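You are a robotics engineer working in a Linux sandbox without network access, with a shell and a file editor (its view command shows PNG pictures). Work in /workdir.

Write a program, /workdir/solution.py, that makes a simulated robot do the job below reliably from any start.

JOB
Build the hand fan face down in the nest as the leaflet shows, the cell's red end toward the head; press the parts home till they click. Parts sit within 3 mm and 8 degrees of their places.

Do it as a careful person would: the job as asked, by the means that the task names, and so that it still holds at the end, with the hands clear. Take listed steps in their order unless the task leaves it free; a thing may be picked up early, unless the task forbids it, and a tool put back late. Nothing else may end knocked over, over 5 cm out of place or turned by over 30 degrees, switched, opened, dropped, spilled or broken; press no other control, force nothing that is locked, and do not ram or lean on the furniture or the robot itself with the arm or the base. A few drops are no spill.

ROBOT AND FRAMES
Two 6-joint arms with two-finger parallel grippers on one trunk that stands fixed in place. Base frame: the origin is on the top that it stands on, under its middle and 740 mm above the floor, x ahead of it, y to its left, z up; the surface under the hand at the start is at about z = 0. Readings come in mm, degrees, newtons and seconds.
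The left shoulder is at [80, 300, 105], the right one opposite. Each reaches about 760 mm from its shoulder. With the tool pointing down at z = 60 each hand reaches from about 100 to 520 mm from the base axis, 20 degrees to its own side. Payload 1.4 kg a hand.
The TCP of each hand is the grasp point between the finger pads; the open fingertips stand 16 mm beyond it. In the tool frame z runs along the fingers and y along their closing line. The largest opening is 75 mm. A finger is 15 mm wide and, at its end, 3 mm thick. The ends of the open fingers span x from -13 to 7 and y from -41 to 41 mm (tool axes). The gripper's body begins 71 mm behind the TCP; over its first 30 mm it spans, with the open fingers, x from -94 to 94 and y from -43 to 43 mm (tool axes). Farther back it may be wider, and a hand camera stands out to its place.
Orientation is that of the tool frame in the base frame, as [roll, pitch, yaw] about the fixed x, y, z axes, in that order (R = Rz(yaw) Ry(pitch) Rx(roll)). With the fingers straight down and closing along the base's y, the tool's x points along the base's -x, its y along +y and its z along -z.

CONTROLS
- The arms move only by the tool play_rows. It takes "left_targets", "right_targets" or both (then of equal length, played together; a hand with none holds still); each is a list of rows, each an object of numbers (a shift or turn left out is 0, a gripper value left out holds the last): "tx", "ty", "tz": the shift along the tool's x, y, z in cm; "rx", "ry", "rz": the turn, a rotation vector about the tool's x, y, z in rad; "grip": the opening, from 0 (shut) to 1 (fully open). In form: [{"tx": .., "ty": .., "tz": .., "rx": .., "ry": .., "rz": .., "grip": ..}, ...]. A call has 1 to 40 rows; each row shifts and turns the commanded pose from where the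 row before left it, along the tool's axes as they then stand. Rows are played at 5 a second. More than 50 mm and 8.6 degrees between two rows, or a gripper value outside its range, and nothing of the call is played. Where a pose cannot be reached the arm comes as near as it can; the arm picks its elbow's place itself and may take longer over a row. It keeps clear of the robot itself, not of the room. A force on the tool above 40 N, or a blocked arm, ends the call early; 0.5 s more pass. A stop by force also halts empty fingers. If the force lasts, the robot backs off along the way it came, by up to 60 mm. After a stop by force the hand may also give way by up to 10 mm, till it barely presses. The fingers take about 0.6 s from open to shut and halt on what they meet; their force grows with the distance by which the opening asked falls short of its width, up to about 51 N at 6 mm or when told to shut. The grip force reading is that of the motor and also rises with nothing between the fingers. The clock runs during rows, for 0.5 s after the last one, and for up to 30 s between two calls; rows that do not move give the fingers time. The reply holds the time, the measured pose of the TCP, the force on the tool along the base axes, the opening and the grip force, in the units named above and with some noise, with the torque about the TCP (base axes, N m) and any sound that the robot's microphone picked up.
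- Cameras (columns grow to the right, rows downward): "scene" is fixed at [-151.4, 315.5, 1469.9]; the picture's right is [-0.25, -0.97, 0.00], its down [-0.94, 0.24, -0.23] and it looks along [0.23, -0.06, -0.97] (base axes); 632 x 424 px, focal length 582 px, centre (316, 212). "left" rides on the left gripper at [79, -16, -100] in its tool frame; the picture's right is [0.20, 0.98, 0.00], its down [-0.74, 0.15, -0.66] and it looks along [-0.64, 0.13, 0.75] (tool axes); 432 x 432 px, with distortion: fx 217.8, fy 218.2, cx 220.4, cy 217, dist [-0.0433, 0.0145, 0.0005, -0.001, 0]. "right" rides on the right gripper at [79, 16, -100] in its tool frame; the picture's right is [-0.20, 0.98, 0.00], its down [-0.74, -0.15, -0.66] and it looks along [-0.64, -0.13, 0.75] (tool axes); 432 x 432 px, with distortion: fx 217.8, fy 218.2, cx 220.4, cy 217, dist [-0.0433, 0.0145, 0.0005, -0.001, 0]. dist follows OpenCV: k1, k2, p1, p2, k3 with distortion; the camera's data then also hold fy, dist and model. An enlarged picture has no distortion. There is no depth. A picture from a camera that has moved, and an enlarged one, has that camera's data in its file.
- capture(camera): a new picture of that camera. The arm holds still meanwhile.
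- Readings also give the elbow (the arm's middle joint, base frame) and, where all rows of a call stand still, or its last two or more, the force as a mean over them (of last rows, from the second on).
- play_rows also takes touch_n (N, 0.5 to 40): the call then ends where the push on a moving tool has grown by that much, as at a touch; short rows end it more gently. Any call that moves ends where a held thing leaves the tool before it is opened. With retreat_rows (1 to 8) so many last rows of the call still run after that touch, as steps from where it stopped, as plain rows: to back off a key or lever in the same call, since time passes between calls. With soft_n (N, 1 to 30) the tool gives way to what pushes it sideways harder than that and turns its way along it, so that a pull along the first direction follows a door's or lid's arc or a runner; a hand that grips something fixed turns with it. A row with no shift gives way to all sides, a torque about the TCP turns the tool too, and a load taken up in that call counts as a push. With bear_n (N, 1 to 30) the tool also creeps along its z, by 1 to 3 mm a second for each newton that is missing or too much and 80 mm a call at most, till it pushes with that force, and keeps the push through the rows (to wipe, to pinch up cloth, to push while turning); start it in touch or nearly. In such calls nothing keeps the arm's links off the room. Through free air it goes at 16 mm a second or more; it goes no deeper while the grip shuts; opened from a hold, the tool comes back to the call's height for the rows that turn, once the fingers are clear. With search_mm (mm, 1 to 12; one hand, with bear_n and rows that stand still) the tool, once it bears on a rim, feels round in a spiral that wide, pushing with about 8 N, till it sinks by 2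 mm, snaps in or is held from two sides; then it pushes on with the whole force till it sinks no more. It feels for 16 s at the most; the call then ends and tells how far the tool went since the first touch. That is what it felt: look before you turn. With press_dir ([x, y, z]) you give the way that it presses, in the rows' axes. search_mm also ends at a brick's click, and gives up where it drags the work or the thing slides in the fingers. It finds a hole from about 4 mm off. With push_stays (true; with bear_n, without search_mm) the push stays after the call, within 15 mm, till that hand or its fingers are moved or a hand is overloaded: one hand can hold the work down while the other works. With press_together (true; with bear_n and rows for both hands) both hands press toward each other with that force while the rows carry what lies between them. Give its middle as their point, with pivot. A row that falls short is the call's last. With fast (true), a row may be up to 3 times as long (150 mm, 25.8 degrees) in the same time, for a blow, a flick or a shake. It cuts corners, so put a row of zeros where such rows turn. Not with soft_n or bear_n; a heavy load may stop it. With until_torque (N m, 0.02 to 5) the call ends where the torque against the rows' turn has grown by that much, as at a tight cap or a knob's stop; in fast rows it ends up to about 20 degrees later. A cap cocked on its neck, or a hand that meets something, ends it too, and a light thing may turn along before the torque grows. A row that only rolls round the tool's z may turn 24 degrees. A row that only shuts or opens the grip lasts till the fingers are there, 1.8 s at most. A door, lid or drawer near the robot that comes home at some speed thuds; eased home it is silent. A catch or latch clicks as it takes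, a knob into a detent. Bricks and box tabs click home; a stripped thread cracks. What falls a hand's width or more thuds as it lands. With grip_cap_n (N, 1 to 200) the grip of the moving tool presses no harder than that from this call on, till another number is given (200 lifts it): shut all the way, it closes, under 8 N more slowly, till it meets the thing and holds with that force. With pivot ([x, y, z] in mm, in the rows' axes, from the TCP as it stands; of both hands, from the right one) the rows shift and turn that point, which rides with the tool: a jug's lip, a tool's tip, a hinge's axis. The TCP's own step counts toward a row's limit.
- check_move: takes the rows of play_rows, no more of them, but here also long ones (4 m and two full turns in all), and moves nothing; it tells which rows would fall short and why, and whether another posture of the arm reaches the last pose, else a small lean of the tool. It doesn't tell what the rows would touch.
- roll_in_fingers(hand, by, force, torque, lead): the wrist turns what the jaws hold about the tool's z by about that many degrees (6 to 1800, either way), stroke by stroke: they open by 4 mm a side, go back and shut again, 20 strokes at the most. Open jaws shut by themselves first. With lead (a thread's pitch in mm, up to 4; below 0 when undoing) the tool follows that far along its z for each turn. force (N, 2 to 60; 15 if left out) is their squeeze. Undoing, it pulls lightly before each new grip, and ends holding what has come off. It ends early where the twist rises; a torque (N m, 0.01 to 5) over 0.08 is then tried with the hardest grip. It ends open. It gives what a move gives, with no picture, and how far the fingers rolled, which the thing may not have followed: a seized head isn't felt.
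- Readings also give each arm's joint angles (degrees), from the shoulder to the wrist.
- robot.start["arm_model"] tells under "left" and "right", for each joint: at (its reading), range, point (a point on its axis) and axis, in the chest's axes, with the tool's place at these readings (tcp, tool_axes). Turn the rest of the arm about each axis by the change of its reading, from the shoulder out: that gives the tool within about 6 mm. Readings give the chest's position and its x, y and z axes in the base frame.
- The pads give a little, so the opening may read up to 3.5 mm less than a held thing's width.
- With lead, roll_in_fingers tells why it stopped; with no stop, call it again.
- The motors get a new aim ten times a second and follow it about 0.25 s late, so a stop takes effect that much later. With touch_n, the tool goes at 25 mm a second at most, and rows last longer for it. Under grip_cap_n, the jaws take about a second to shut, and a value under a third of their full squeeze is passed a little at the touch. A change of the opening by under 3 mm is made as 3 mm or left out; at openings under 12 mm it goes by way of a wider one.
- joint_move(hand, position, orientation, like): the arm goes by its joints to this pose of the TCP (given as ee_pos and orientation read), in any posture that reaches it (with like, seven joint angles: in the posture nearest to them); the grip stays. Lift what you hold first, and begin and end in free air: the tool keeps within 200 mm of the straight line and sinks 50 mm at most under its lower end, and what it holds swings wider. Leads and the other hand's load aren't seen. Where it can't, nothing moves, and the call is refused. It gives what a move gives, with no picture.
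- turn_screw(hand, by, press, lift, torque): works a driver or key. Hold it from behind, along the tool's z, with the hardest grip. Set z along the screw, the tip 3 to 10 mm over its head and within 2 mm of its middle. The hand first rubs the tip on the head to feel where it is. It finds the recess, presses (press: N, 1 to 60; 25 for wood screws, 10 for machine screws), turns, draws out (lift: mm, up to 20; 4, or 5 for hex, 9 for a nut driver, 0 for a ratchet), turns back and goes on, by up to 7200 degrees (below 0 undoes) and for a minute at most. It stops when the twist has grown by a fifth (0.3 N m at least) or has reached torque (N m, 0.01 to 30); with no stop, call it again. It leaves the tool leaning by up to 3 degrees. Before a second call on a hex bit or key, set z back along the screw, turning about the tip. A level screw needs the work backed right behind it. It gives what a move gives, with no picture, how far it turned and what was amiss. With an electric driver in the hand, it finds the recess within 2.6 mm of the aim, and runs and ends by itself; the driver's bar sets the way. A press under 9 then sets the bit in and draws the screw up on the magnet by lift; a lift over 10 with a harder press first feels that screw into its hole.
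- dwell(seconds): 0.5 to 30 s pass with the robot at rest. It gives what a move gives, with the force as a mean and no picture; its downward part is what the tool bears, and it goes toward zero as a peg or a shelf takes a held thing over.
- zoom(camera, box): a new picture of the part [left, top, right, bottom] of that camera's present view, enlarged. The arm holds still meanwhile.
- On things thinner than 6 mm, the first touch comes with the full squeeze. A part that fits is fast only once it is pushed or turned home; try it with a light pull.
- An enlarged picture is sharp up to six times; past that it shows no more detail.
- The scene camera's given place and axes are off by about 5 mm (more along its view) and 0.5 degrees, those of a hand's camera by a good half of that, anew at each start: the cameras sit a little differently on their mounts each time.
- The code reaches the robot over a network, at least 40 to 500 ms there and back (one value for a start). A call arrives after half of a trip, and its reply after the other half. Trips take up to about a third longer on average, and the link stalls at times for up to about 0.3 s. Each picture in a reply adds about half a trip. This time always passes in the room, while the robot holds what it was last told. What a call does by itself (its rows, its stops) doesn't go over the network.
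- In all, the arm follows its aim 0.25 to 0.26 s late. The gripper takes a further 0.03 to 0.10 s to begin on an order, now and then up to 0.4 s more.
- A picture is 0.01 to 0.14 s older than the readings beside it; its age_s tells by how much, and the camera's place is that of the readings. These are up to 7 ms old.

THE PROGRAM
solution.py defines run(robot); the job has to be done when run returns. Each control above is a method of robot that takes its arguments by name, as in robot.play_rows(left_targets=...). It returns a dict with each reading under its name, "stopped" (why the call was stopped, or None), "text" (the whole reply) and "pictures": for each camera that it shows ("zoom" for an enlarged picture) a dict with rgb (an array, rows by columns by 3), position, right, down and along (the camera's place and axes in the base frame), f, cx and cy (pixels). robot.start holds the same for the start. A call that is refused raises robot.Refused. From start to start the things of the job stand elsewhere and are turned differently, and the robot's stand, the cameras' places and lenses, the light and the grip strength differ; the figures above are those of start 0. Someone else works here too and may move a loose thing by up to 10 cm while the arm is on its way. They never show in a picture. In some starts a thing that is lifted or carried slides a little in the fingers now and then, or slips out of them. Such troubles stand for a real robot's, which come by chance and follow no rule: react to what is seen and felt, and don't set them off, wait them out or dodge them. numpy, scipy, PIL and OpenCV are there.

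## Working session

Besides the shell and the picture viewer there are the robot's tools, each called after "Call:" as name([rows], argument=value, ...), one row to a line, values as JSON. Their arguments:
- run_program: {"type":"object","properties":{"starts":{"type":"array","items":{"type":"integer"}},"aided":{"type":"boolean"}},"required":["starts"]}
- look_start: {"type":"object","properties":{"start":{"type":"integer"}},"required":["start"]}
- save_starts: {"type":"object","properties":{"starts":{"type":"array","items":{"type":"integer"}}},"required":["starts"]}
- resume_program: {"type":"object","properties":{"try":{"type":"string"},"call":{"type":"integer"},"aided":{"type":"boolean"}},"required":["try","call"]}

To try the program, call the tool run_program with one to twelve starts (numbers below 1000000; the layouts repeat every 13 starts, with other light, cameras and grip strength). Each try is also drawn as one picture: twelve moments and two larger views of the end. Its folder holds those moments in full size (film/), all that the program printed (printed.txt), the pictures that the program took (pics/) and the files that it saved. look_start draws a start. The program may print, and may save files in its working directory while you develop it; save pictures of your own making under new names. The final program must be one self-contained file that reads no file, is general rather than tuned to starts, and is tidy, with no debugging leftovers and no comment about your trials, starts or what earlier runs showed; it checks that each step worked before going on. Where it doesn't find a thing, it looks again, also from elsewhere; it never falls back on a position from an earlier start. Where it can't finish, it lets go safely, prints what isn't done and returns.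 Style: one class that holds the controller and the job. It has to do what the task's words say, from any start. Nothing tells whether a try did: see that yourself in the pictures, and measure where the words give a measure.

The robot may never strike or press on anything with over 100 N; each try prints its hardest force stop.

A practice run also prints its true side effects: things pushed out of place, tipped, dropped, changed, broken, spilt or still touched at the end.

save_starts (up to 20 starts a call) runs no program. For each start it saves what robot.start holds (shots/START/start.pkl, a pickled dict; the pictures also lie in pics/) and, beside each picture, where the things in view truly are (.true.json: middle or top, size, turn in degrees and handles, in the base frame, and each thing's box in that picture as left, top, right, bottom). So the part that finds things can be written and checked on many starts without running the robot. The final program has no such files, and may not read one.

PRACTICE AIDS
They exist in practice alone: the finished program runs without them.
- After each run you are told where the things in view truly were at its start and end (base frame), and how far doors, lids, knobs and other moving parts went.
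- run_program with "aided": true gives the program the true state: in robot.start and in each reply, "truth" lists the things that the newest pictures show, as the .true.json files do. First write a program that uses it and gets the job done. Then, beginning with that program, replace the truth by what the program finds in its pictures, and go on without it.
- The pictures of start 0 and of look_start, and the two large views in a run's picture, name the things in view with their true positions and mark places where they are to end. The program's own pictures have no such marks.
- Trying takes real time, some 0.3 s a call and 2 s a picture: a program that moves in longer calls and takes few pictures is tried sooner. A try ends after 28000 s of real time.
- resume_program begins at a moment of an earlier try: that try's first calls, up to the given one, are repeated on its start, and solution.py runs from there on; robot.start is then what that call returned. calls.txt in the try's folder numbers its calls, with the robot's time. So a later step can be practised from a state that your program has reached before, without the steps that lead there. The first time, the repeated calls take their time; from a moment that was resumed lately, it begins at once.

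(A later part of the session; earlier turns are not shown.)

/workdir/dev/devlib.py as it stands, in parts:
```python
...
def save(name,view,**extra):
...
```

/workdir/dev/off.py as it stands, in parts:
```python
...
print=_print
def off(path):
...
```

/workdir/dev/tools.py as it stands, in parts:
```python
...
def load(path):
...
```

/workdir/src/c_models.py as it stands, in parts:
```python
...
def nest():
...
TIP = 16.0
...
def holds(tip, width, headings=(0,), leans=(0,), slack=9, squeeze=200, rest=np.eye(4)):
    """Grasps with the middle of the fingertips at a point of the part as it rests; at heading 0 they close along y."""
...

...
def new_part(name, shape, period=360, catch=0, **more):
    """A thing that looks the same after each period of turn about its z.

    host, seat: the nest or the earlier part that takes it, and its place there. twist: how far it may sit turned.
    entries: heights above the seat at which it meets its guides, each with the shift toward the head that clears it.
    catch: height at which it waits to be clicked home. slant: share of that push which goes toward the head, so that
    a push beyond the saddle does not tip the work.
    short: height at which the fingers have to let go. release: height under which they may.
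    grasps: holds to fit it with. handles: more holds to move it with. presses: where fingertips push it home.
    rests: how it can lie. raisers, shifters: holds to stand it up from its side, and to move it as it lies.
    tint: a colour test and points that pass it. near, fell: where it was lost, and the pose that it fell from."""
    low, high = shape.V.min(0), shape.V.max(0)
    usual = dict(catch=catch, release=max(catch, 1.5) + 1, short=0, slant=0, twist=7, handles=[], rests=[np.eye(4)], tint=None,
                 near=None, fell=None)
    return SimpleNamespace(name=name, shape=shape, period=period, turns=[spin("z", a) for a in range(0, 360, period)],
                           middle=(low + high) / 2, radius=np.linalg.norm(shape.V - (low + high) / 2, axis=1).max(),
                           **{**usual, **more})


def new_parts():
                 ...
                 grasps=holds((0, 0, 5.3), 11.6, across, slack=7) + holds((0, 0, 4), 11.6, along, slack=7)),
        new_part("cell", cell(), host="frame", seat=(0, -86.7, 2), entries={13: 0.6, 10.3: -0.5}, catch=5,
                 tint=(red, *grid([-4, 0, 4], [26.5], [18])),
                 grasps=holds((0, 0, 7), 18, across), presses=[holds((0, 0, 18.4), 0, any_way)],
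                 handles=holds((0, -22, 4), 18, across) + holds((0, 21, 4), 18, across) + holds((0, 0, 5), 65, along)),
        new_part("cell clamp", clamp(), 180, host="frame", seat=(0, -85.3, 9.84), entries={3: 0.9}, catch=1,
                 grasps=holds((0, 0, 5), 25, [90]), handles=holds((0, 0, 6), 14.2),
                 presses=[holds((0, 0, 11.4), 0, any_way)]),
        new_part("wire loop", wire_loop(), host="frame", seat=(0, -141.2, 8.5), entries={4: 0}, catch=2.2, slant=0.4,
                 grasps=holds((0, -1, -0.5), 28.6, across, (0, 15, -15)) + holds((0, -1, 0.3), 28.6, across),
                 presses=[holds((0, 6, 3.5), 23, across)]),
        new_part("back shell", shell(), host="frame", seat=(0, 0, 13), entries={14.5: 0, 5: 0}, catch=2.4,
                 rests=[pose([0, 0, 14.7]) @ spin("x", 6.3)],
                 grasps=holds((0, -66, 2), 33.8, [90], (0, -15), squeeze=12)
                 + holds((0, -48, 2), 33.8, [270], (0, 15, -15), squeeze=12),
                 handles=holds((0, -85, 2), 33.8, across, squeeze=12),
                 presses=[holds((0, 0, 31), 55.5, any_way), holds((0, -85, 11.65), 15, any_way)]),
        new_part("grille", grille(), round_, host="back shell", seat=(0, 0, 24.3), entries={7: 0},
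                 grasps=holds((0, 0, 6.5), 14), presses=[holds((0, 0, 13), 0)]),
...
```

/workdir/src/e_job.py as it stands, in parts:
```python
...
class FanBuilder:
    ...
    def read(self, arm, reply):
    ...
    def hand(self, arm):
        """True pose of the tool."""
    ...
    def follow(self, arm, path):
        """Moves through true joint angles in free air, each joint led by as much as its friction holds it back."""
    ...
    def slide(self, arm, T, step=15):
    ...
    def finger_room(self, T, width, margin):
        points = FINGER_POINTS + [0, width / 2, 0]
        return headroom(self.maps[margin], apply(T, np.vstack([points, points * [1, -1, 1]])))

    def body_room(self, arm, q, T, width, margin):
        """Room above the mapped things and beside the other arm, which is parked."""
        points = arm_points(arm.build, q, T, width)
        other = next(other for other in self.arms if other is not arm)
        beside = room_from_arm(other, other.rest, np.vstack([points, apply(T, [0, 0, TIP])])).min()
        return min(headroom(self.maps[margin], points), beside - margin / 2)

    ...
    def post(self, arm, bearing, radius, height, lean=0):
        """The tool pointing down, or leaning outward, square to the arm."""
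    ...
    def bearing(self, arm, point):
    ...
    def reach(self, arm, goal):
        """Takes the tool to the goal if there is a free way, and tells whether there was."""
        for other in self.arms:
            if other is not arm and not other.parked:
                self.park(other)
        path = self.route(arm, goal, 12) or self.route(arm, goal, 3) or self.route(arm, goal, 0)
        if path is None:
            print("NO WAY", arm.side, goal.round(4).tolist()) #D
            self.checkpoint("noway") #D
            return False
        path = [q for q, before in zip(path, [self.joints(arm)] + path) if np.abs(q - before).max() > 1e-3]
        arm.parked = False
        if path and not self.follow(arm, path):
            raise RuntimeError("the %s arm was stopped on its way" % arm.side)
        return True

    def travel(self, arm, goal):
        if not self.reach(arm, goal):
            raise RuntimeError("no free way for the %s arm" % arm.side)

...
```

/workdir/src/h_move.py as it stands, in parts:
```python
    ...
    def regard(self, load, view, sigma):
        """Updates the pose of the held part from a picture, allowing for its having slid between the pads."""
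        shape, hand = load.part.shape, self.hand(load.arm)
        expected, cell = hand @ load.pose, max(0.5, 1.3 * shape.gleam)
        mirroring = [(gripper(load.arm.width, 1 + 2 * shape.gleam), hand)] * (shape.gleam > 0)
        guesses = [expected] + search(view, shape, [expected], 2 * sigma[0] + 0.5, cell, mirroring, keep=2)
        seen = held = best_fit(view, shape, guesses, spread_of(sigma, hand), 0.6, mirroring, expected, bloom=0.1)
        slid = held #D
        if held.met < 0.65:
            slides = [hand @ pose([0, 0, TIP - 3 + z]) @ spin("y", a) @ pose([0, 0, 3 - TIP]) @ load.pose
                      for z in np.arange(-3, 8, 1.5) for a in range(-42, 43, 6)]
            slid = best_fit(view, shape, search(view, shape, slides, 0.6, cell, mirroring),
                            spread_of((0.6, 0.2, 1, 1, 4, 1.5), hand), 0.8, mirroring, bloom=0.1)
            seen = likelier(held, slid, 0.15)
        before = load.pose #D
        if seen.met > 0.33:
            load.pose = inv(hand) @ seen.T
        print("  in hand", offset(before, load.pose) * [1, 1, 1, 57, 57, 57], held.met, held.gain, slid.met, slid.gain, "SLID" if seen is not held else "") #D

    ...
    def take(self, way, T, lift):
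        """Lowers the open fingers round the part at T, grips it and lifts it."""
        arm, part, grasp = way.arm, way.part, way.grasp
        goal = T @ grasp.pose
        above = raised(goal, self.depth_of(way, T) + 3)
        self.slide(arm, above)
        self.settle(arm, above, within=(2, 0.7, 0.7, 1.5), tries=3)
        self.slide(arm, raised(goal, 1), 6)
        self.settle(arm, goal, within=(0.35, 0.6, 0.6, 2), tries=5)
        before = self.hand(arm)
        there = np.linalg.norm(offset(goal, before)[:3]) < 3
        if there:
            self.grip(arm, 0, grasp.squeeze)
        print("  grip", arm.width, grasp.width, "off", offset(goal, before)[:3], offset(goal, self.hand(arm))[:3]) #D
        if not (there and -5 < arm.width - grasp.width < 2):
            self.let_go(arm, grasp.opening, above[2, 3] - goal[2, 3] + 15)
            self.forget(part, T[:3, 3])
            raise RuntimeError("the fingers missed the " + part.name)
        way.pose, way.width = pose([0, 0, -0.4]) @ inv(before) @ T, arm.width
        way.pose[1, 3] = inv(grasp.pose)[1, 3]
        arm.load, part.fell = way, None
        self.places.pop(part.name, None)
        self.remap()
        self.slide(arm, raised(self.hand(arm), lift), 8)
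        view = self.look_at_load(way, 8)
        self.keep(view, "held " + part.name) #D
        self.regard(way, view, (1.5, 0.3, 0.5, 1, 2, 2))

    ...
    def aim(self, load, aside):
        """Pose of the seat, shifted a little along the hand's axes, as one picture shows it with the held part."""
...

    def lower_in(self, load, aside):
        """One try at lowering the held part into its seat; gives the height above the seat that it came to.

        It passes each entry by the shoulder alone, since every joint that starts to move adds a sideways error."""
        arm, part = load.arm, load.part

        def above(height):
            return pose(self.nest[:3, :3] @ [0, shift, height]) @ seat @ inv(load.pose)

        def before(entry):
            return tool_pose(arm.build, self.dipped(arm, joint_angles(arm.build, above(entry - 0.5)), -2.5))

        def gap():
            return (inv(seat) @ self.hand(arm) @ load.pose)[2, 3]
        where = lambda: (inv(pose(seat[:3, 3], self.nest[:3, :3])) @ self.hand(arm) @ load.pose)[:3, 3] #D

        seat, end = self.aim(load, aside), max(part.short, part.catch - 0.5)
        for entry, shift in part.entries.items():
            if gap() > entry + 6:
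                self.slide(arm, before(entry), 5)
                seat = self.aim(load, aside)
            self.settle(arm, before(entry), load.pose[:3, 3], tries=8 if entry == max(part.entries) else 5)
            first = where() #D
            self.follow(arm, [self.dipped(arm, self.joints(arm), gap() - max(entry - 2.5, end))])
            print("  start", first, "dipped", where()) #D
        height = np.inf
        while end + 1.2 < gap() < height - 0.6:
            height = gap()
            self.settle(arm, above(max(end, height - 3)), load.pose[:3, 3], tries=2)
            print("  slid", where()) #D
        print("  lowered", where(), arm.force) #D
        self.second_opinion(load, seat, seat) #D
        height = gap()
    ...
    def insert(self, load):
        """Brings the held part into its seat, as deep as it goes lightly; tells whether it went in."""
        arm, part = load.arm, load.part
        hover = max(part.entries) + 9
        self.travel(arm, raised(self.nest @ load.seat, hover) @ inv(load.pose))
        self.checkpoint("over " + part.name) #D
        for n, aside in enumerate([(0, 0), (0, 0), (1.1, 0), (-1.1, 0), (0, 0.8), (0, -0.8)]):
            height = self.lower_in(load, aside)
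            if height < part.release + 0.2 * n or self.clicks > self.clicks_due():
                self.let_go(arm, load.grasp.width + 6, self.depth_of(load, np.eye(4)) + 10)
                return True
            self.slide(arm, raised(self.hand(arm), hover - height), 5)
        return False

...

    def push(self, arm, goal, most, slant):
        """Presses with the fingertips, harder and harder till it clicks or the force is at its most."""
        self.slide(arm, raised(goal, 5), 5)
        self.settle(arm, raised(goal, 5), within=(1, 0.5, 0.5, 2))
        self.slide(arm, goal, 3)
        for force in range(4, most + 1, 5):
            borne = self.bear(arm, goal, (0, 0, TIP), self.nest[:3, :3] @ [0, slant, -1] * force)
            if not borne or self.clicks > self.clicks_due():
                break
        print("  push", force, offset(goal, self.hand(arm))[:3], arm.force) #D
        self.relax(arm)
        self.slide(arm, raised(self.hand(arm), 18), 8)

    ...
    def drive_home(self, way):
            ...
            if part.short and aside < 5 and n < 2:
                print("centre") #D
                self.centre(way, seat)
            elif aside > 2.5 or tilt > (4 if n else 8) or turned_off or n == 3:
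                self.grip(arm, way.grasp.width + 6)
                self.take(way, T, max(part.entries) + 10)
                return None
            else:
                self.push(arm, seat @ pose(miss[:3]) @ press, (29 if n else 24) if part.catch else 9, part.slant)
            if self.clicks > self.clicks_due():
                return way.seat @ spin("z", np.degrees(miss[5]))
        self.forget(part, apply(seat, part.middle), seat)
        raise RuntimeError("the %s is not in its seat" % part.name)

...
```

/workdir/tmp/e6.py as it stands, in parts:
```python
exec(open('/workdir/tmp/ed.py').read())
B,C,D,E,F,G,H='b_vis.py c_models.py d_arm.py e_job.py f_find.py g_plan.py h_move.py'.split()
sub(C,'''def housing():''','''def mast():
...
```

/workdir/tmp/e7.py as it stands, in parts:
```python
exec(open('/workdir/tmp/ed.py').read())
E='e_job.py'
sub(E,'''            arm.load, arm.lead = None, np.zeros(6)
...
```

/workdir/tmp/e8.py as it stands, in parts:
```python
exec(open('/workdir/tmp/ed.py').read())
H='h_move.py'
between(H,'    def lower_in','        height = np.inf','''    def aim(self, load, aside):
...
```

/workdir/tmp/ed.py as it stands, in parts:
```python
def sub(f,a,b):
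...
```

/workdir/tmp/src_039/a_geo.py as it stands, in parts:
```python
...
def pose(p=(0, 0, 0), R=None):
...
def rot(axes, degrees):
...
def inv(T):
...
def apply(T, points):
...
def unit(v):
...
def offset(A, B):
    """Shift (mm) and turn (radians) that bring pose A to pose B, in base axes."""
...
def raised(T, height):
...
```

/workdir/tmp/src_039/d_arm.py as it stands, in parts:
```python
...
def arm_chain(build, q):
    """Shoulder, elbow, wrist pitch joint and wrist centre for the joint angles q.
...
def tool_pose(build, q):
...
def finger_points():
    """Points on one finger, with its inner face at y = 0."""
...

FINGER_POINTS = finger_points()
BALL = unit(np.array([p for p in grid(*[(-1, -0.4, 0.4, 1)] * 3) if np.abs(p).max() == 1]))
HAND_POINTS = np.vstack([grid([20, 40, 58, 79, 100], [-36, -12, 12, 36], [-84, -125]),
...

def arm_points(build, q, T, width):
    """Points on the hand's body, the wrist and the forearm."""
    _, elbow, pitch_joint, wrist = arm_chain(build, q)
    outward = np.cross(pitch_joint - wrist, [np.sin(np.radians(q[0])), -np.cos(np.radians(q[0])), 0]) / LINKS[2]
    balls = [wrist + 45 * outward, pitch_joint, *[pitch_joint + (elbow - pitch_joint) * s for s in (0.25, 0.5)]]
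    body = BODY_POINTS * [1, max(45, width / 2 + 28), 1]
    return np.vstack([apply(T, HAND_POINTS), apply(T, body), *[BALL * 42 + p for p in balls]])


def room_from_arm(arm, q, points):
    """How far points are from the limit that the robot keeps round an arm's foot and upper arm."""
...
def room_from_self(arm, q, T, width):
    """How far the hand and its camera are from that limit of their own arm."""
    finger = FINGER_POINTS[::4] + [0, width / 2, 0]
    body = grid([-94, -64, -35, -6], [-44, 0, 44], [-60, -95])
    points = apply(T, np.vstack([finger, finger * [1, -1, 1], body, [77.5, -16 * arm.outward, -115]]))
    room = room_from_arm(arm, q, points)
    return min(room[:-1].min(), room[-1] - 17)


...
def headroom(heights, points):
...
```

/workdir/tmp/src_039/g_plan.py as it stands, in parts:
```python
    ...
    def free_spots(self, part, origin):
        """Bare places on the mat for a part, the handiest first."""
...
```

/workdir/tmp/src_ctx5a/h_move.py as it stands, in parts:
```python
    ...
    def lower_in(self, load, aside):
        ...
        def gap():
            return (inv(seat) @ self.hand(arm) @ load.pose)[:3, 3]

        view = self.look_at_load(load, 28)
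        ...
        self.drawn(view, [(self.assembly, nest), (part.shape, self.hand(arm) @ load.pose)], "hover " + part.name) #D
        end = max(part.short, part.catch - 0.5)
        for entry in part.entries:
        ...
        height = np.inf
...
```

```bash
cd /workdir && cat src/f_find* src/g_plan*; cat tmp/t.py
```

```text
    # ------------------------------------------------------------ finding the parts

    def blobs(self, view):
        """Patches on the mat that nothing known accounts for, the largest first."""
        uv = np.stack(np.meshgrid(*map(np.arange, view.size)), -1)
        floor, bare = ground(view, uv), green(view)
        scale = view.f / max(np.linalg.norm(floor[len(uv) // 2, len(uv) // 2] - view.T[:3, 3]), 1)
        brush = round_kernel(int(np.clip(2.5 * scale, 2, 8)))
        hidden = screened(view)
        hidden[[0, -1]] = hidden[:, [0, -1]] = 1
        known = self.no_mat[cells(floor)] | (np.linalg.norm(floor - view.T[:3, 3], axis=-1) > 700)
        for shape, T in [(self.mast, np.eye(4)), *self.standing()]:
            known |= silhouette(view, shape, T)
        dark = view.smooth.max(2) < 110
        for arm in self.arms:
            known |= dark & (np.abs(floor[..., :2] - arm.base) < (42, 106)).all(-1)
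        hidden, known = cv2.dilate(hidden, round_kernel(3)), cv2.dilate(known, brush)
        odd = cv2.morphologyEx(np.uint8(~bare) & ~(hidden | known), cv2.MORPH_OPEN, np.ones((2, 2)))
        count, labels, stats, _ = cv2.connectedComponentsWithStats(cv2.morphologyEx(odd, cv2.MORPH_CLOSE, brush))
        found = []
        for k in 1 + np.flatnonzero(stats[1:, 4] > 20):
            mask = np.uint8(labels == k)
            centre, size = cv2.minEnclosingCircle(cv2.findNonZero(mask))
            point = ground(view, centre, 8)
            scale = pixels_per_mm(view, point)
            border = cv2.dilate(mask, round_kernel(2)) > mask
            sized = 6 < size / scale < 130 and stats[k, 4] / scale ** 2 > 60
            if sized and known[border].mean() < 0.45 and bare[border].mean() > 0.3:
                found.append(SimpleNamespace(mask=mask > 0, centre=centre, point=point, radius=size / scale,
                                             cut=hidden[border].mean() > 0.03))
        return sorted(found, key=lambda blob: -blob.radius)

    def locate(self, view, part, poses, radius, sigma=(5, 5, 1.5, 1, 1, 6), screens=(), tries=4):
        """The best fit of a part near one of the poses."""
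        cell = max(0.7, part.radius / 35, 1.3 * part.shape.gleam)
        guesses = [T for T in search(view, part.shape, poses, radius, cell, screens, 4 * tries) if tinted(view, part, T)]
        return best_fit(view, part.shape, guesses[:tries], sigma, 1.2 * cell, screens, count=600)

    def lying_at(self, part, point, rest, height):
        """Poses of a part at rest with its middle over the point, turned every way."""
        middle = apply(rest, part.middle)
        period = part.period if upright(rest) else 360
        step = 15 if period == 15 else int(np.clip(150 / part.radius, 4, 10))
        over = pose([*-middle[:2], 0]) @ rest
        return [pose([*point[:2], height]) @ spin("z", a) @ over for a in range(0, period, step)]

    def identify(self, view, blob):
        """Notes which thing the blob is and where that lies; tells whether it is a thing of the job."""
        bare, options = green(view), []
        for part in self.things.values():
            if part.name in self.built or not 0.6 < part.radius / blob.radius < 2:
                continue
            for rest in part.rests:
                point = ground(view, blob.centre, apply(rest, part.middle)[2])
                poses = self.lying_at(part, point, rest, 0)
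                seen = self.locate(view, part, poses, 5 + 0.3 * part.radius, screens=self.fixed())
                if seen.met < 0.42 or abs(seen.T[2, 3] - rest[2, 3]) > 9:
                    continue
                covered = silhouette(view, part.shape, seen.T)
                hull = cv2.fillConvexPoly(covered * 0, cv2.convexHull(cv2.findNonZero(covered)), 1)
                explained = cv2.dilate(hull, round_kernel(5))[blob.mask].mean()
                filled = 1 - bare[covered > 0].mean()
                print("   ", part.name, "%.2f %.2f %.2f z%.1f" % (seen.met, explained, filled, seen.T[2, 3] - rest[2, 3])) #D
                if explained > 0.7 and filled > 0.3:
                    options.append((seen.met + explained + filled / 2, part, at_height(view, part, seen.T, rest[2, 3])))
        if not options:
            return False
        score, part, T = max(options, key=lambda o: o[0])
        if part.name not in self.places or score > part.score - 0.15:
            self.places[part.name], part.score = T, score
            print("found", part.name, T[:3, 3], round(heading(T)), round(score, 2)) #D
        return True

    def fixed(self):
        return [(self.assembly, self.nest)]

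    def scan(self, arm, tried):
        """Takes a wide look and a close one at everything new in it. What stays unclear is noted as a doubt."""
        view = self.look(arm)
        self.note_mat(view, 650)
        self.remap()
        self.keep(view, "wide") #D
        for blob in self.blobs(view):
            if blob.cut or sum(np.linalg.norm(blob.point - point) < 12 for point in tried) > 2:
                self.doubts.append((blob.point, blob.radius))
                continue
            near = self.look(arm, blob.point, 1.25 * blob.radius + 15)
            self.keep(near, "blob") #D
            print("  blob", blob.point, round(blob.radius, 1)) #D
            tried.append(blob.point)
            close = [other for other in self.blobs(near) if np.linalg.norm(other.point - blob.point) < blob.radius]
            if close and not self.identify(near, close[0]):
                self.doubts.append((blob.point, blob.radius))
        if "pallet" in self.places:
            self.scan_pallet(arm, view)
        self.remap()
        for part in self.missing():
            if part.fell is not None and unscreened(view, part.near + grid([-30, 30], [-30, 30], [-15])).all():
                self.scan_heap(arm, part)

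    def scan_pallet(self, arm, view):
        for point in apply(self.places["pallet"], grid(PEDESTALS, [0], [14])):
            missing = [part for part in self.missing() if part.name in ("cooler tile", "driver board", "wire loop")]
            if not missing or any(np.linalg.norm(T[:3, 3] - point) < 10 for T in self.places.values()):
                continue
            self.doubts.append((point, 20))
            if unscreened(view, point + grid([-20, 20], [-20, 20], [0])).all():
                near = self.look(arm, point, 30)
                self.keep(near, "pedestal") #D
                fits = [(self.locate(near, part, self.lying_at(part, point, np.eye(4), 14), 8), part)
                        for part in missing]
                seen, part = max(fits, key=lambda f: f[0].met)
                print("  pedestal", [(f[1].name, round(float(f[0].met), 2)) for f in fits]) #D
                if seen.met > 0.46:
                    self.places[part.name], part.score = at_height(near, part, seen.T, 14), 2

    def scan_heap(self, arm, part):
        """Seeks a fallen part below where it fell: it may lie askew and on top of other things."""
        under = self.maps[0][cells(part.near + grid(range(-30, 31, 6), range(-30, 31, 6), [0]))]
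        levels = np.unique(np.round(np.percentile(under[under < 80], (10, 50, 90)) / 8)) * 8
        view = self.look(arm, [*part.near[:2], levels.mean() + part.middle[2]], part.radius + 45)
        self.keep(view, "heap " + part.name, near=part.near) #D
        nest_pose, _ = self.seat_in(view, part, np.eye(4), ())
        view = ignoring(view, [(self.assembly, nest_pose), *self.standing(without=("nest",))])
        lean, fell = min(20, 500 / part.radius), heading(part.fell)
        tilts = [spin("z", a) @ spin("x", lean) @ spin("z", -a) for a in range(0, 360, 60)]
        poses = [pose(apply(T, part.middle)) @ tilt @ pose(-apply(T, part.middle)) @ T
                 for rest in part.rests for level in levels for T in self.lying_at(part, part.near, rest, level)
                 if part.radius < 30 or abs(wrap(heading(T) - fell, part.period)) < 25 for tilt in [np.eye(4), *tilts]]
        seen = self.locate(view, part, poses, 40, (5, 5, 5, 8, 8, 6), tries=12)
        print("  heap", len(poses), seen.met, seen.T is not None and seen.T[:3].round(2).tolist()) #D
        if seen.met > 0.42:
            T = landed(view, part, seen.T, self.maps[0])
            print("  landed", T[:3, 3]) #D
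            if abs(T[2, 3] - seen.T[2, 3]) < 7:
                self.places[part.name], part.score = T, 1.5
                self.remap()

    def missing(self):
        return [part for part in self.parts if part.name not in self.places and part.name not in self.built]

    def explained(self, point):
        """Whether a part is known to lie at the point."""
        boxes = [(self.things[name], apply(inv(T), point)) for name, T in self.places.items()
                 if name != "pallet" or point[2] < 13]
        return any((np.abs(X - part.middle) < np.ptp(part.shape.V, axis=0) / 2 + 12).all() for part, X in boxes)

    def look_down_on(self, point, radius, before):
        """Brings a hand to where its camera sees the point steeply, and not from where it was seen before."""
        options = []
        for arm in self.arms:
            ring = point + min(radius + 10, 70) * np.array([(1, 0, 0), (0, 1, 0), (-1, 0, 0), (0, -1, 0)])
            for q in self.views_of(arm, ring, -0.15, 500):
                ray = (tool_pose(arm.build, q) @ arm.mount)[:3, 3] - point
                novelty = min([np.linalg.norm(ray + point - eye) for eye in before], default=150)
                merit = unit(ray)[2] - np.linalg.norm(ray) / 1500 + min(novelty, 150) / 500 - 0.1 * arm.parked
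                options.append((merit, arm, tool_pose(arm.build, q)))
        for _, arm, T in sorted(options, key=lambda o: -o[0])[:3]:
            if self.reach(arm, T):
                self.grip(arm, 0)
                return arm
        return None

    def clear_up(self, wanted, tried):
        """Takes a better look at each doubtful place, twice at most, till the wanted parts are found."""
        visits = []
        while self.doubts and len(visits) < 16 and any(part.name not in self.places for part in wanted):
            point, radius = self.doubts.pop(0)
            before = [eye for place, eye in visits if np.linalg.norm(place - point) < 45]
            if len(before) < 2 and not self.explained(point):
                print("doubt", point, radius) #D
                arm = self.look_down_on(point, radius, before)
                if arm:
                    visits.append((point, (self.hand(arm) @ arm.mount)[:3, 3]))
                    self.scan(arm, tried)
        self.doubts = []

    def survey(self):
        """Sweeps the hands' cameras over the bench till all parts are found."""
        tried = []
        for arm in self.arms:
            bearings = np.arange(-60, 101, 26) * arm.outward
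            posts = [self.post(arm, b, 170, 150) for b in bearings]
            for T in posts + [self.post(arm, b, 250, 220, 24) for b in bearings[::-1]]:
                if self.missing() and self.airy(arm, joint_angles(arm.build, T), 12) and self.reach(arm, T):
                    self.grip(arm, 0)
                    self.scan(arm, tried)
            self.doubts.sort(key=lambda doubt: np.linalg.norm(doubt[0] - self.nest[:3, 3]))
            self.clear_up(self.missing(), tried)

    def forget(self, part, point, fell=None):
        """Notes that a part has to be sought again, beginning at the point; it may have fallen from a pose."""
        part.near, part.fell = point, part.fell if fell is None else fell
        gone = [part.name]
        if point[2] > 10 and "pallet" in self.places and part.name in self.places:
            gone += [name for name, T in self.places.items() if name == "pallet" or abs(T[2, 3] - 14) < 0.1]
        self.places = {name: T for name, T in self.places.items() if name not in gone}

    def seek(self, part):
        """Looks for a part round where it last was, then all over the bench."""
        if part.near is not None:
            around = np.array([(0, 0), (80, 0), (0, 80), (-80, 0), (0, -80)])
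            self.doubts = [(np.append(part.near[:2] + step, 8), 50) for step in around]
            self.clear_up([part], [])
        if part.name not in self.places and part.searches < 2:
            part.searches += 1
            self.survey()
        if part.name not in self.places:
            raise RuntimeError("the %s is not to be seen" % part.name)

    # ------------------------------------------------------------ choosing hand and grasp

    def comfort(self, arm, T, opening):
        """How much room the arm has at a pose: 0 where it cannot be taken, 1 where there is plenty."""
        q = joint_angles(arm.build, T)
        over = self.eased(arm, raised(T, 45))
        joints = min(room_in_joints(q), room_in_joints(over))
        if joints < 2.5:
            return 0
        near = min(room_from_self(arm, q, T, opening), room_from_self(arm, over, raised(T, 45), opening))
        if near < 4:
            return 0
        body = next((share for margin, share in ((21, 1), (12, 0.8), (6, 0.4))
                     if self.body_room(arm, q, T, opening, margin) > 6), 0)
        tips = body and next((share for margin, share in ((6, 1), (3, 0.9), (1, 0.5))
                              if self.finger_room(T, opening, margin) > 1), 0)
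        failures = sum(np.abs(offset(T, F) * [1, 1, 1, 40, 40, 40]).max() < 10 for F in self.failed)
        return 0.5 ** failures * body * tips * min(1, near / 15) * min(1, 0.6 + joints / 25) * (1 - abs(q[5]) / 900)

    def best_turn(self, arm, part, T, grasp, opening):
        """The most comfortable of the poses that look the same as T, for this grasp."""
        turns = part.turns if upright(T) else [np.eye(4)]
        return max(((self.comfort(arm, T @ S @ grasp.pose, opening), T @ S) for S in turns), key=lambda o: o[0])

    def seat_of(self, part):
        return self.built[part.host] @ pose(part.seat)

    def puts(self, part):
        """Hands and grasps that can bring the part to its seat, with their comfort and the seat's turn."""
        self.remap(without=(part.name, "nest"))
        options = [(arm, grasp, *self.best_turn(arm, part, self.nest @ self.seat_of(part), grasp, grasp.width + 5))
                   for arm in self.arms for grasp in part.grasps]
        self.remap(without=(part.name,))
        return [(arm, grasp, ease * (1 - grasp.lean / 60), seat) for arm, grasp, ease, seat in options if ease]

    def direct(self, part, T, puts):
        """The best way from the pose T straight into the seat."""
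        options = [SimpleNamespace(ease=ease * pick, part=part, arm=arm, grasp=grasp, start=start,
                                   seat=inv(self.nest) @ seat)
                   for arm, grasp, ease, seat in puts if upright(T)
                   for pick, start in [self.best_turn(arm, part, T, grasp, grasp.opening)] if pick]
        return max(options, key=lambda o: o.ease, default=None)

    def free_spots(self, part, origin):
        """Bare places on the mat for a part, the handiest first."""
        bare = ndimage.binary_closing(self.mat, iterations=8) & (self.maps[0][::MAT_CELL, ::MAT_CELL] < 0)
        room = ndimage.distance_transform_edt(bare)[::5, ::5] * MAT_CELL - part.radius
        points = mat_points()[::5, ::5]
        merit = np.minimum(room, 40) * 6 - np.abs(np.linalg.norm(points[..., :2] - self.arms[0].base, axis=-1) - 260)
        merit -= 0.3 * sum(np.linalg.norm(points - T[:3, 3], axis=-1) for T in (origin, self.nest))
        return points[room > 12][np.argsort(-merit[room > 12])]

    def relay(self, part, puts):
        """The best way to a spot on the mat from which the part gets on: upright, or in reach of a good grasp."""
        T, standing = self.places[part.name], part.rests[0]
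        if upright(T) or len(part.rests) == 1:
            straight_down = [grasp for grasp in (*part.grasps, *part.handles) if not grasp.lean]
            leaned = [leaning(grasp, lean) for grasp in straight_down for lean in (0, 15, -15, 28, -28, 36)]
            ways = [(leaned, standing, standing)]
        else:
            ways = [(part.raisers, spin("x", 26), standing), (part.shifters, part.rests[1], part.rests[1])]
        for grasps, held, rest in ways + [([narrowed(g) for g in grasps], held, rest) for grasps, held, rest in ways]:
            picks = [SimpleNamespace(ease=ease * (1 - grasp.lean / 90), part=part, arm=arm, grasp=grasp, start=start,
                                     seat=None)
                     for arm in self.arms for grasp in grasps
                     for ease, start in [self.best_turn(arm, part, T, grasp, grasp.opening)] if ease]
            for way in sorted(picks, key=lambda o: -o.ease)[:6]:
                if self.choose_spot(part, way, held, rest, puts):
                    return way
        return None

    def choose_spot(self, part, way, held, rest, puts):
        """Adds to a way the pose in which the part is let go and the one in which it comes to rest."""
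        options = []
        for spot in self.free_spots(part, way.start):
            if len(options) > 25:
                break
            for a in range(0, 360, 30):
                place = pose(spot) @ spin("z", a) @ pose([*-apply(rest, part.middle)[:2], 0])
                low = raised(place @ held, -apply(held, part.shape.V)[:, 2].min())
                ease = self.comfort(way.arm, low @ way.grasp.pose, way.grasp.opening)
                if ease > 0.5 and upright(rest):
                    onward = self.direct(part, place @ rest, puts)
                    options += [(ease * onward.ease, low, place @ rest)] if onward else []
                elif ease > 0.5:
                    onward = max(self.comfort(self.arms[0], place @ rest @ grasp.pose, grasp.opening)
                                 for grasp in part.raisers)
                    options += [(ease * onward, low, place @ rest)] if onward else []
        if options:
            _, way.low, way.rest = max(options, key=lambda o: o[0])
        return bool(options)

    def fallen_in(self, part, T, puts):
        """The way for a part that already lies about in its seat, if it does."""
        for arm, grasp, ease, seat in sorted(puts, key=lambda put: -put[2]):
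            for S in part.turns:
                miss = offset(seat, T @ S)
                if np.linalg.norm(miss[:2]) < 4 and miss[2] < 8 and abs(np.degrees(miss[5])) < 9:
                    del self.places[part.name]
                    return SimpleNamespace(ease=1, part=part, arm=arm, grasp=grasp, start=None,
                                           seat=inv(self.nest) @ seat)
        return None

    def plan(self, part):
        puts, T = self.puts(part), self.places[part.name]
        way = self.fallen_in(part, T, puts) or self.direct(part, T, puts)
        if way is None or way.ease < 0.12:
            way = self.relay(part, puts) or way
        self.remap()
        if way is None:
            raise RuntimeError("no grasp reaches the " + part.name)
        return way
exec(open('/workdir/dev/off.py').read())
J=off('runs/039_start25/cp_0233_trouble.pk')
R=next(a for a in J.arms if a.side=='right');L=next(a for a in J.arms if a.side=='left');L.build=L.given
D=pickle.load(open('runs/045_start25/checks.pk','rb'))
import collections
print(collections.Counter(re.sub(r'[-\d.]+','',t[:90]) for *_,t in D).most_common(8))
rows=[]
for q,T,lq,t in D:
    bad='row 3: the arm would meet' in t
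    if not bad and 'every row' not in t: continue
    pts=arm_points(R.given,q,T,20);tip=apply(T,[[0,13,TIP],[0,-13,TIP]]);allp=np.vstack([pts,tip])
    foot=np.linalg.norm((np.abs(allp-[*L.base,0])-[8.5,84,46.5]).clip(0),axis=1)-26
    s,e=arm_chain(L.given,lq)[:2];sh=((allp-s)@(e-s)/LINKS[0]**2).clip(0,1);up=np.linalg.norm(allp-s-sh[:,None]*(e-s),axis=1)-47
    rows.append((bad,foot.min(),up.min(),np.linalg.norm(allp[:,:2],axis=1).min(),lq[1]>5))
r=np.array(rows);print(len(r),r[:,0].mean())
for name,k,others in (('foot',1,(r[:,2]>55)&(r[:,3]>130)),('upper',2,(r[:,1]>15)&(r[:,3]>130)),('mast',3,(r[:,1]>15)&(r[:,2]>55))):
    print(name)
    for lo in (range(-5,70,5) if k<3 else range(55,135,5)):
        m=others&(r[:,k]>=lo)&(r[:,k]<lo+5)
        if m.sum(): print('  ',lo,m.sum(),r[m,0].mean().round(2))
```

```bash
cd /workdir && cat > tmp/t.py <<'EOF'
exec(open('/workdir/dev/off.py').read())
J=off('runs/039_start25/cp_0233_trouble.pk')
R=next(a for a in J.arms if a.side=='right');L=next(a for a in J.arms if a.side=='left');L.build=L.given
D=pickle.load(open('runs/045_start25/checks.pk','rb'))
import collections
for k,v in collections.Counter(re.sub(r'[-\d.]+','',t[:130]) for *_,t in D).most_common(8): print(v,k)
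rows=[]
for q,T,lq,t in D:
    bad='row 3: the arm would meet' in t
    if not bad and 'every row' not in t: continue
    ch=arm_chain(R.given,q)
    seg=lambda a,b: np.array([a+(b-a)*s for s in np.linspace(0,1,20)])
    fore=seg(ch[1],ch[2]); wr=seg(ch[2],ch[3])
    def pole(p):
        d=rot('y',-17)@[0,0,1]; v=p-[0,0,90]; s=(v@d).clip(0,700); return np.linalg.norm(v-s[:,None]*d,axis=1).min()
    pts=arm_points(R.given,q,T,20)
    rows.append((bad,*q,*T[:3,3],pole(fore),pole(wr),pole(pts),np.linalg.norm(pts[:,:2],axis=1).min(),pts[:,0].min(),room_from_self(R,q,T,20),room_from_arm(L,lq,pts).min(),room_from_arm(L,lq,apply(T,FINGER_POINTS)).min(),lq[1]))
r=np.array(rows)
names='bad j1 j2 j3 j4 j5 j6 x y z fore wr pts rad minx self other otherfing lq1'.split()
for k,n in enumerate(names[1:],1):
    b=r[r[:,0]>0,k];g=r[r[:,0]==0,k]
    print(n.ljust(9),np.percentile(b,[0,10,50,90,100]).round(0),np.percentile(g,[0,10,50,90,100]).round(0))
np.save('tmp/r.npy',r)
EOF
python3 tmp/t.py; grep -n "robot's body" runs/039_start25/log.txt | head -5; cat tmp/body.py | head -40
```

```text
1022 every row is in reach
33 right hand would fall short: row  (row : the arm would meet the robot's body; short by  mm and  degrees; no clear posture
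13 right hand would fall short: row  (row : the arm would meet the robot's body; short by  mm and  degrees; no clear posture 
12 right hand would fall short: row  (row : the arm would meet the robot's body; short by  mm and  degrees; another postur
11 right hand would fall short: row  (row : the arm would meet the robot's body; short by  mm and  degrees; no clear postu
2 right hand would fall short: row ,  (row : the arm would meet the robot's body; short by  mm and  degrees; no clear postu
2 right hand would fall short: row  (row : the arm would meet the other arm; short by  mm and  degrees; no clear posture re
2 right hand would fall short: row  (row : the arm would meet the robot's body; short by  mm and  degrees; no clear postur
j1        [ 69.  78.  85. 130. 144.] [ 40.  64.  75.  83. 142.]
j2        [-42. -25.  45.  60.  68.] [-40.   7.  33.  52.  73.]
j3        [ 29.  39.  67. 149. 165.] [ 24.  51.  82. 121. 157.]
j4        [15. 30. 55. 82. 87.] [ 0. 30. 60. 80. 87.]
j5        [-42. -33.  -3.  39.  44.] [-46. -34.  -9.  14.  44.]
j6        [-116.  -95.   -7.  103.  116.] [-117.  -87.   11.  101.  117.]
x         [-64. -12.  65. 118. 199.] [-61.  70. 140. 203. 228.]
y         [-121. -106.  181.  230.  282.] [-126.  -50.  111.  200.  281.]
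z         [ 21.  24.  34.  63. 100.] [ 18.  24.  42.  90. 125.]
fore      [ 20. 112. 151. 207. 236.] [119. 153. 187. 231. 293.]
wr        [116. 160. 218. 247. 272.] [119. 171. 223. 275. 354.]
pts       [  7.  58. 101. 137. 178.] [ 49.  73. 111. 161. 228.]
rad       [ 55.  58.  71.  99. 144.] [ 55.  61.  88. 122. 199.]
minx      [-245. -163.  -28.   51.   76.] [-203.   -7.   59.  102.  154.]
self      [-22.  16. 186. 252. 273.] [ -1.  99. 193. 238. 322.]
other     [ -5.   1.  19. 282. 310.] [ -5.  26.  77. 193. 306.]
otherfing [-26. -13.   3. 289. 323.] [ -6.  32.  88. 212. 310.]
lq1       [-6. -6. 25. 25. 25.] [-6. -6. -6. 25. 25.]
158:  #221  right hand out of reach, approached as far as the arm can: row 1 (row 1: the arm would meet the robot's body; short by 8.0 mm and 1.0 degrees)
167:  #231  right hand out of reach, approached as far as the arm can: row 1 (row 1: the arm would meet the robot's body; short by 6.0 mm and 0.0 degrees)
169:  #233  right hand out of reach, approached as far as the arm can: row 1 (row 1: the arm would meet the robot's body; short by 25.0 mm and 1.0 degrees)
172:  #234  right hand out of reach, approached as far as the arm can: row 1 (row 1: the arm would meet the robot's body; short by 26.0 mm and 1.0 degrees)
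175:  #235  right hand out of reach, approached as far as the arm can: row 1 (row 1: the arm would meet the robot's body; short by 25.0 mm and 1.0 degrees)
def run(robot):
    J=FanBuilder(Counted(robot));L,A=J.arms
    for arm in J.arms:
        J.slide(arm,J.post(arm,0,185,130),30);arm.parked=True
    J.park(L);J.grip(A,20)
    J.follow(A,J.swing(A,J.joints(A),joint_angles(A.build,J.post(A,45,300,150))))
    rng=np.random.default_rng(2);out=[]
    for rad in (200,340):
        J.slide(L,J.post(L,75,rad,130));n=0
        T0=tool_pose(A.given,A.q+A.lead)
        while n<550:
            x,y,z,yaw,ly,lx=rng.uniform((-30,60,5,-180,-45,-25),(230,300,110,180,45,25))
            if n%5==0: x,y=rng.uniform((-60,-120),(150,120))
            if rng.random()<.6: z=rng.uniform(5,40)
            if rng.random()<.5: lx=0
            T=pose([x,y,z])@spin('z',yaw)@DOWN@spin('yx',[ly,lx])@pose([0,0,-TIP])
            q=joint_angles(A.given,T)
            if room_in_joints(q)<1: continue
            pts=np.vstack([arm_points(A.given,q,T,20),[x,y,z]])
            if pts[:,2].min()<0: continue
            r=min(room_from_arm(L,L.q,pts).min(),np.linalg.norm(pts[:,:2],axis=1).min()-60)
            if not -5<r<65: continue
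            q0=joint_angles(A.given,T0);q1=q.copy();q1[0]=q0[0]
            P=[T0,tool_pose(A.given,(q0+q1)/2),tool_pose(A.given,q1),T]
            rows=[dict(zip(("tx","ty","tz","rx","ry","rz"),np.r_[D[:3,3]/10,rotvec(D)].tolist())) for a,b in zip(P,P[1:]) for D in [inv(a)@b]]
            try: t=robot.check_move(right_targets=rows)['text']
            except robot.Refused as e: t='REF '+str(e)
            out.append((q,T,L.q.copy(),t));n+=1
    pickle.dump(out,open('checks.pk','wb'))
```

```bash
cd /workdir && cat >> tmp/t.py <<'EOF'
N={n:k for k,n in enumerate(names)}
m=np.minimum(r[:,N['other']],r[:,N['otherfing']])
for lo in range(-30,40,4):
    s=(m>=lo)&(m<lo+4)&(r[:,N['self']]>10)
    if s.sum(): print(lo,s.sum(),r[s,0].mean().round(2))
np.set_printoptions(linewidth=200,suppress=True)
print(names);print(r[(r[:,0]>0)&(m>14)].round(0))
q=np.array([72,36,91,41,-30,116.7]);T=tool_pose(R.given,q)
P=FINGER_POINTS+[0,10,0]
print(T[:3,3],room_from_arm(L,L.rest,apply(T,np.vstack([P,P*[1,-1,1]]))).min(),room_from_arm(L,L.rest,arm_points(R.given,q,T,20)).min())
EOF
python3 tmp/t.py | tail -50; sed -n 150,180p runs/039_start25/log.txt | cut -c1-200
```

```text
pts       [  7.  58. 101. 137. 178.] [ 49.  73. 111. 161. 228.]
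rad       [ 55.  58.  71.  99. 144.] [ 55.  61.  88. 122. 199.]
minx      [-245. -163.  -28.   51.   76.] [-203.   -7.   59.  102.  154.]
self      [-22.  16. 186. 252. 273.] [ -1.  99. 193. 238. 322.]
other     [ -5.   1.  19. 282. 310.] [ -5.  26.  77. 193. 306.]
otherfing [-26. -13.   3. 289. 323.] [ -6.  32.  88. 212. 310.]
lq1       [-6. -6. 25. 25. 25.] [-6. -6. -6. 25. 25.]
-26 2 1.0
-22 2 1.0
-18 2 1.0
-14 6 1.0
-10 12 0.92
-6 14 0.79
-2 10 0.5
2 22 0.36
6 22 0.18
10 21 0.0
14 30 0.07
18 25 0.04
22 21 0.0
26 27 0.0
30 22 0.0
34 26 0.0
38 34 0.03
['bad', 'j1', 'j2', 'j3', 'j4', 'j5', 'j6', 'x', 'y', 'z', 'fore', 'wr', 'pts', 'rad', 'minx', 'self', 'other', 'otherfing', 'lq1']
[[   1.  117.   50.   63.   72.   44.  -82.  -11.  167.   68.   35.  160.    7.   60. -205.  185.   81.   40.   -6.]
 [   1.  119.  -38.  160.   25.   22.   -7.   27. -104.   24.  223.  181.   67.   63.  -66.  -22.  268.  280.   -6.]
 [   1.  144.  -21.  159.   41.   44.  -92.   34.  -99.   46.  222.  222.   77.   68. -123.   11.  288.  276.   -6.]
 [   1.  113.   61.   43.   76.   43.  -86.   -5.  218.   66.   23.  187.   22.   62. -195.  189.   40.   17.   -6.]
 [   1.  143.   17.  128.   63.   34.  -47.   -3. -102.   34.  177.  184.   66.   63. -209.   79.  280.  289.   -6.]
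 [   1.  142.  -13.  142.   43.   42.   79.  -56. -107.   28.  187.  187.   84.   92. -168.   82.  293.  295.   -6.]
 [   1.  122.  -27.  134.   55.   19.   16.   -2. -121.   88.  179.  153.   61.   56.  -91.   24.  282.  294.   -6.]
 [   1.  117.  -42.  146.   32.    2.  -13.  -32.  -86.  100.  230.  174.   51.   58. -100.   14.  299.  280.   -6.]
 [   1.  141.  -26.  165.   36.   44.  -97.   54. -107.   32.  232.  229.   91.   81. -100.  -10.  287.  284.   -6.]
 [   1.  131.   32.   97.   66.   33.  -90.  -64.   41.   41.  106.  145.   51.   64. -245.  196.  170.  170.   -6.]
 [   1.  129.   -3.  128.   54.   -1.  -41.  -53. -118.   38.  116.  116.   68.   83. -155.   73.  282.  323.   -6.]
 [   1.  112.  -33.  160.   32.   30. -108.  101.  -78.   48.  208.  177.   88.   88.  -42.   11.  265.  260.   25.]
 [   1.  119.  -13.  149.   42.   28.  -96.   70.  -78.   29.  148.  145.   59.   59.  -86.   34.  234.  261.   25.]
 [   1.  111.   68.   39.   60.   43. -109.  -10.  282.   30.   20.  204.   39.   63. -185.  227.   39.   21.   25.]
 [   1.  123.  -29.  149.   53.   27. -105.   61.  -96.   65.  191.  180.   83.   74.  -80.   20.  261.  277.   25.]
 [   1.   84.   39.   76.   54.  -37.  -72.   43.  171.   29.  146.  197.  107.   57.   -6.  241.   16.   19.   25.]
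 [   1.  141.  -17.  149.   54.   33.  -80.   32. -114.   50.  198.  198.   85.   71. -133.   30.  281.  295.   25.]
 [   1.  122.   56.   61.   83.   41.  -60.  -38.  115.   35.   70.  189.   50.   84. -243.  138.  126.   97.   25.]
 [   1.  143.  -22.  146.   46.   23.  -54.  -17. -119.   50.  206.  203.  104.  107. -149.   59.  310.  307.   25.]
 [   1.  105.  -19.  149.   52.   25.  -97.  126. -118.   39.  159.  154.   69.   68.  -28.   -0.  273.  311.   25.]
 [   1.  121.   39.   79.   72.   43.  -80.  -19.  113.   86.   52.  128.   11.   65. -214.  181.  140.   90.   25.]
 [   1.  128.  -10.  150.   52.   36.  -70.   84. -120.   38.  160.  160.   98.   98. -106.   11.  283.  306.   25.]
 [   1.  118.  -42.  156.   27.   14.   -8.    4.  -98.   46.  228.  180.   62.   58.  -76.   -8.  275.  278.   25.]
 [   1.  143.  -32.  162.   34.   26. -107.  -14. -105.   27.  236.  225.   56.   58. -113.   29.  273.  288.   25.]]
[ 93.02 180.87  29.13] 1.5414188345724007 33.531155633324886
      settle [ 0.52  0.24 -1.03] [ 0.   -0.14 -0.   -0.  ]
      settle [-1.45  0.38 -0.61] [ 0.    0.29  0.   -0.  ]
  #212  heard: snap
  push 19 [ 0.36  0.06 -3.71] [ 0.   0.  18.6]
== checkpoint 214 built heat sink t 593 cpu 58
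plan motor right relay 0.09 31
  sight [-1.21  2.58  0.39  0.19  0.26  0.09] 0.68 r 488.75 free z 0.85
      settle [-1.3  -0.17  0.66] [ 0.    0.   -0.49  0.  ]
  #221  right hand out of reach, approached as far as the arm can: row 1 (row 1: the arm would meet the robot's body; short by 8.0 mm and 1.0 degrees)
      settle [-1.2  -0.07  0.86] [ 0.    0.   -0.47  0.  ]
      settle [-1.2  -0.07  0.86] [ 0.    0.   -0.47  0.  ]
      settle [1.92 2.27 1.55] [-0.26 -0.59  0.5  -0.  ]
      settle [0.92 0.03 0.15] [-0.12  0.    0.37 -0.  ]
      settle [0.23 0.45 0.67] [-0.09 -0.    0.   -0.  ]
      settle [0.35 0.33 0.57] [-0.09 -0.    0.   -0.  ]
      settle [0.35 0.33 0.47] [-0.08 -0.    0.   -0.  ]
  grip 13.9 15 off [-1.21 -0.13 -0.65] [-1.11 -0.13 -0.56]
  #231  right hand out of reach, approached as far as the arm can: row 1 (row 1: the arm would meet the robot's body; short by 6.0 mm and 0.0 degrees)
  in hand [-0.6   0.23  0.    0.03  0.73 -0.24] 0.6 32.31 0.64 36.0 
  #233  right hand out of reach, approached as far as the arm can: row 1 (row 1: the arm would meet the robot's body; short by 25.0 mm and 1.0 degrees)
TROUBLE the right arm was stopped on its way
== checkpoint 233 trouble t 641 cpu 61
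  #234  right hand out of reach, approached as far as the arm can: row 1 (row 1: the arm would meet the robot's body; short by 26.0 mm and 1.0 degrees)
TROUBLE the right arm was stopped on its way
== checkpoint 234 trouble t 644 cpu 62
  #235  right hand out of reach, approached as far as the arm can: row 1 (row 1: the arm would meet the robot's body; short by 25.0 mm and 1.0 degrees)
TROUBLE the right arm was stopped on its way
== checkpoint 235 trouble t 647 cpu 62
  #236  right hand out of reach, approached as far as the arm can: row 1 (row 1: the arm would meet the robot's body; short by 24.0 mm and 1.0 degrees)
TROUBLE the right arm was stopped on its way
== checkpoint 236 trouble t 650 cpu 63
```

```bash
cd /workdir && cat tmp/ed.py && cat > tmp/e1.py <<'EOF'
exec(open('/workdir/tmp/ed.py').read())
sub('c_models.py','''catch: height at which it waits to be clicked home. slant: share of that push which goes toward the head, so that
    a push beyond the saddle does not tip the work.''','''catch: height at which it waits to be clicked home. shove: force toward the head that goes with that push, so that
    a push beyond the saddle does not tip the work.''')
sub('c_models.py','''short=0, slant=0, twist=7, handles=[], rests=[np.eye(4)], tint=None,
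                 near=None, fell=None)''','''short=0, shove=0, twist=7, handles=[], rests=[np.eye(4)],
                 tint=None, near=None, fell=None)''')
sub('c_models.py','catch=2.2, slant=0.4,','catch=2.2, shove=3,')
sub('c_models.py','presses=[holds((0, 6, 3.5), 23, across)]','presses=[holds((0, 6, 4.5), 23, across)]')
sub('h_move.py','def push(self, arm, goal, most, slant):','def push(self, arm, goal, most, shove):')
sub('h_move.py','self.nest[:3, :3] @ [0, slant, -1] * force)','self.nest[:3, :3] @ [0, min(force / 4, shove), -force])')
sub('h_move.py','if part.catch else 9, part.slant)','if part.catch else 9, part.shove)')
sub('d_arm.py','''FINGER_POINTS = finger_points()
''','''FINGER_POINTS = finger_points()
''')
sub('d_arm.py','''def arm_points(build, q, T, width):''','''def both_fingers(width, every=1):
    points = FINGER_POINTS[::every] + [0, width / 2, 0]
    return np.vstack([points, points * [1, -1, 1]])


def arm_points(build, q, T, width):''')
sub('d_arm.py','''    finger = FINGER_POINTS[::4] + [0, width / 2, 0]
''','')
sub('d_arm.py','np.vstack([finger, finger * [1, -1, 1], body,','np.vstack([both_fingers(width, 4), body,')
sub('e_job.py','''        points = FINGER_POINTS + [0, width / 2, 0]
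        return headroom(self.maps[margin], apply(T, np.vstack([points, points * [1, -1, 1]])))''','''        return headroom(self.maps[margin], apply(T, both_fingers(width)))''')
sub('e_job.py','np.vstack([points, apply(T, [0, 0, TIP])])).min()','np.vstack([points, apply(T, both_fingers(width, 4))])).min()')
sub('e_job.py','''        if path and not self.follow(arm, path):
            raise''','''        if path and not self.follow(arm, path):
            self.back_off(arm)
            raise''')
sub('e_job.py','''    def travel(self, arm, goal):''','''    def back_off(self, arm):
        """Moves a stopped hand a little toward open space, so that its next way is another one."""
        T = self.hand(arm)
        toward = offset(T, self.post(arm, self.bearing(arm, T[:3, 3]), 240, 130))[:2]
        self.slide(arm, pose([*15 * unit(toward), 6]) @ T, 6)

    def travel(self, arm, goal):''')
sub('h_move.py','''        if seen.met > 0.33:
            load.pose''','''        load.unseen = 0 if seen.met > 0.2 else load.unseen + 1
        if seen.met > 0.33:
            load.pose''')
sub('h_move.py','way.pose, way.width = pose([0, 0, -0.4]) @ inv(before) @ T, arm.width','way.pose, way.width, way.unseen = pose([0, 0, -0.4]) @ inv(before) @ T, arm.width, 0')
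sub('h_move.py','def lower_in(self, load, aside):','def lower_in(self, load, seat, aside):')
sub('h_move.py','seat, end = self.aim(load, aside), max(part.short, part.catch - 0.5)','end = max(part.short, part.catch - 0.5)')
sub('h_move.py','''            height = self.lower_in(load, aside)
''','''            seat = self.aim(load, aside)
            if load.unseen > 1:
                break
            height = self.lower_in(load, seat, aside)
''')
sub('g_plan.py','''        options = []
        for spot in self.free_spots(part, way.start):''','''        options = []
        lift = max(-apply(held, part.shape.V)[:, 2].min(), 1.1 - apply(held @ way.grasp.pose, both_fingers(20))[:, 2].min())
        for spot in self.free_spots(part, way.start):''')
sub('g_plan.py','low = raised(place @ held, -apply(held, part.shape.V)[:, 2].min())','low = raised(place @ held, lift)')
EOF
python3 tmp/e1.py; ls src; grep -n "way.start" src/*
```

```text
def sub(f,a,b):
    f='/workdir/src/'+f;s=open(f).read();assert s.count(a)==1,(f,a,s.count(a));open(f,'w').write(s.replace(a,b))
def between(f,a,b,new):
    f='/workdir/src/'+f;s=open(f).read();assert s.count(a)==1,(f,a,s.count(a));i=s.index(a);j=s.index(b,i+1) if b else len(s);open(f,'w').write(s[:i]+new+s[j:])
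a_geo.py
b_vis.py
c_models.py
d_arm.py
e_job.py
f_find.py
g_plan.py
h_move.py
z_run.py
src/g_plan.py:77:        for spot in self.free_spots(part, way.start):
src/h_move.py:51:        self.failed.append(way.start @ way.grasp.pose)
src/h_move.py:53:        self.travel(arm, raised(way.start @ way.grasp.pose, self.depth_of(way, way.start) + 18))
src/h_move.py:54:        seen = self.sight(arm, part, way.start)
src/h_move.py:56:            self.forget(part, way.start[:3, 3])
src/h_move.py:296:            if way.start is not None:
```

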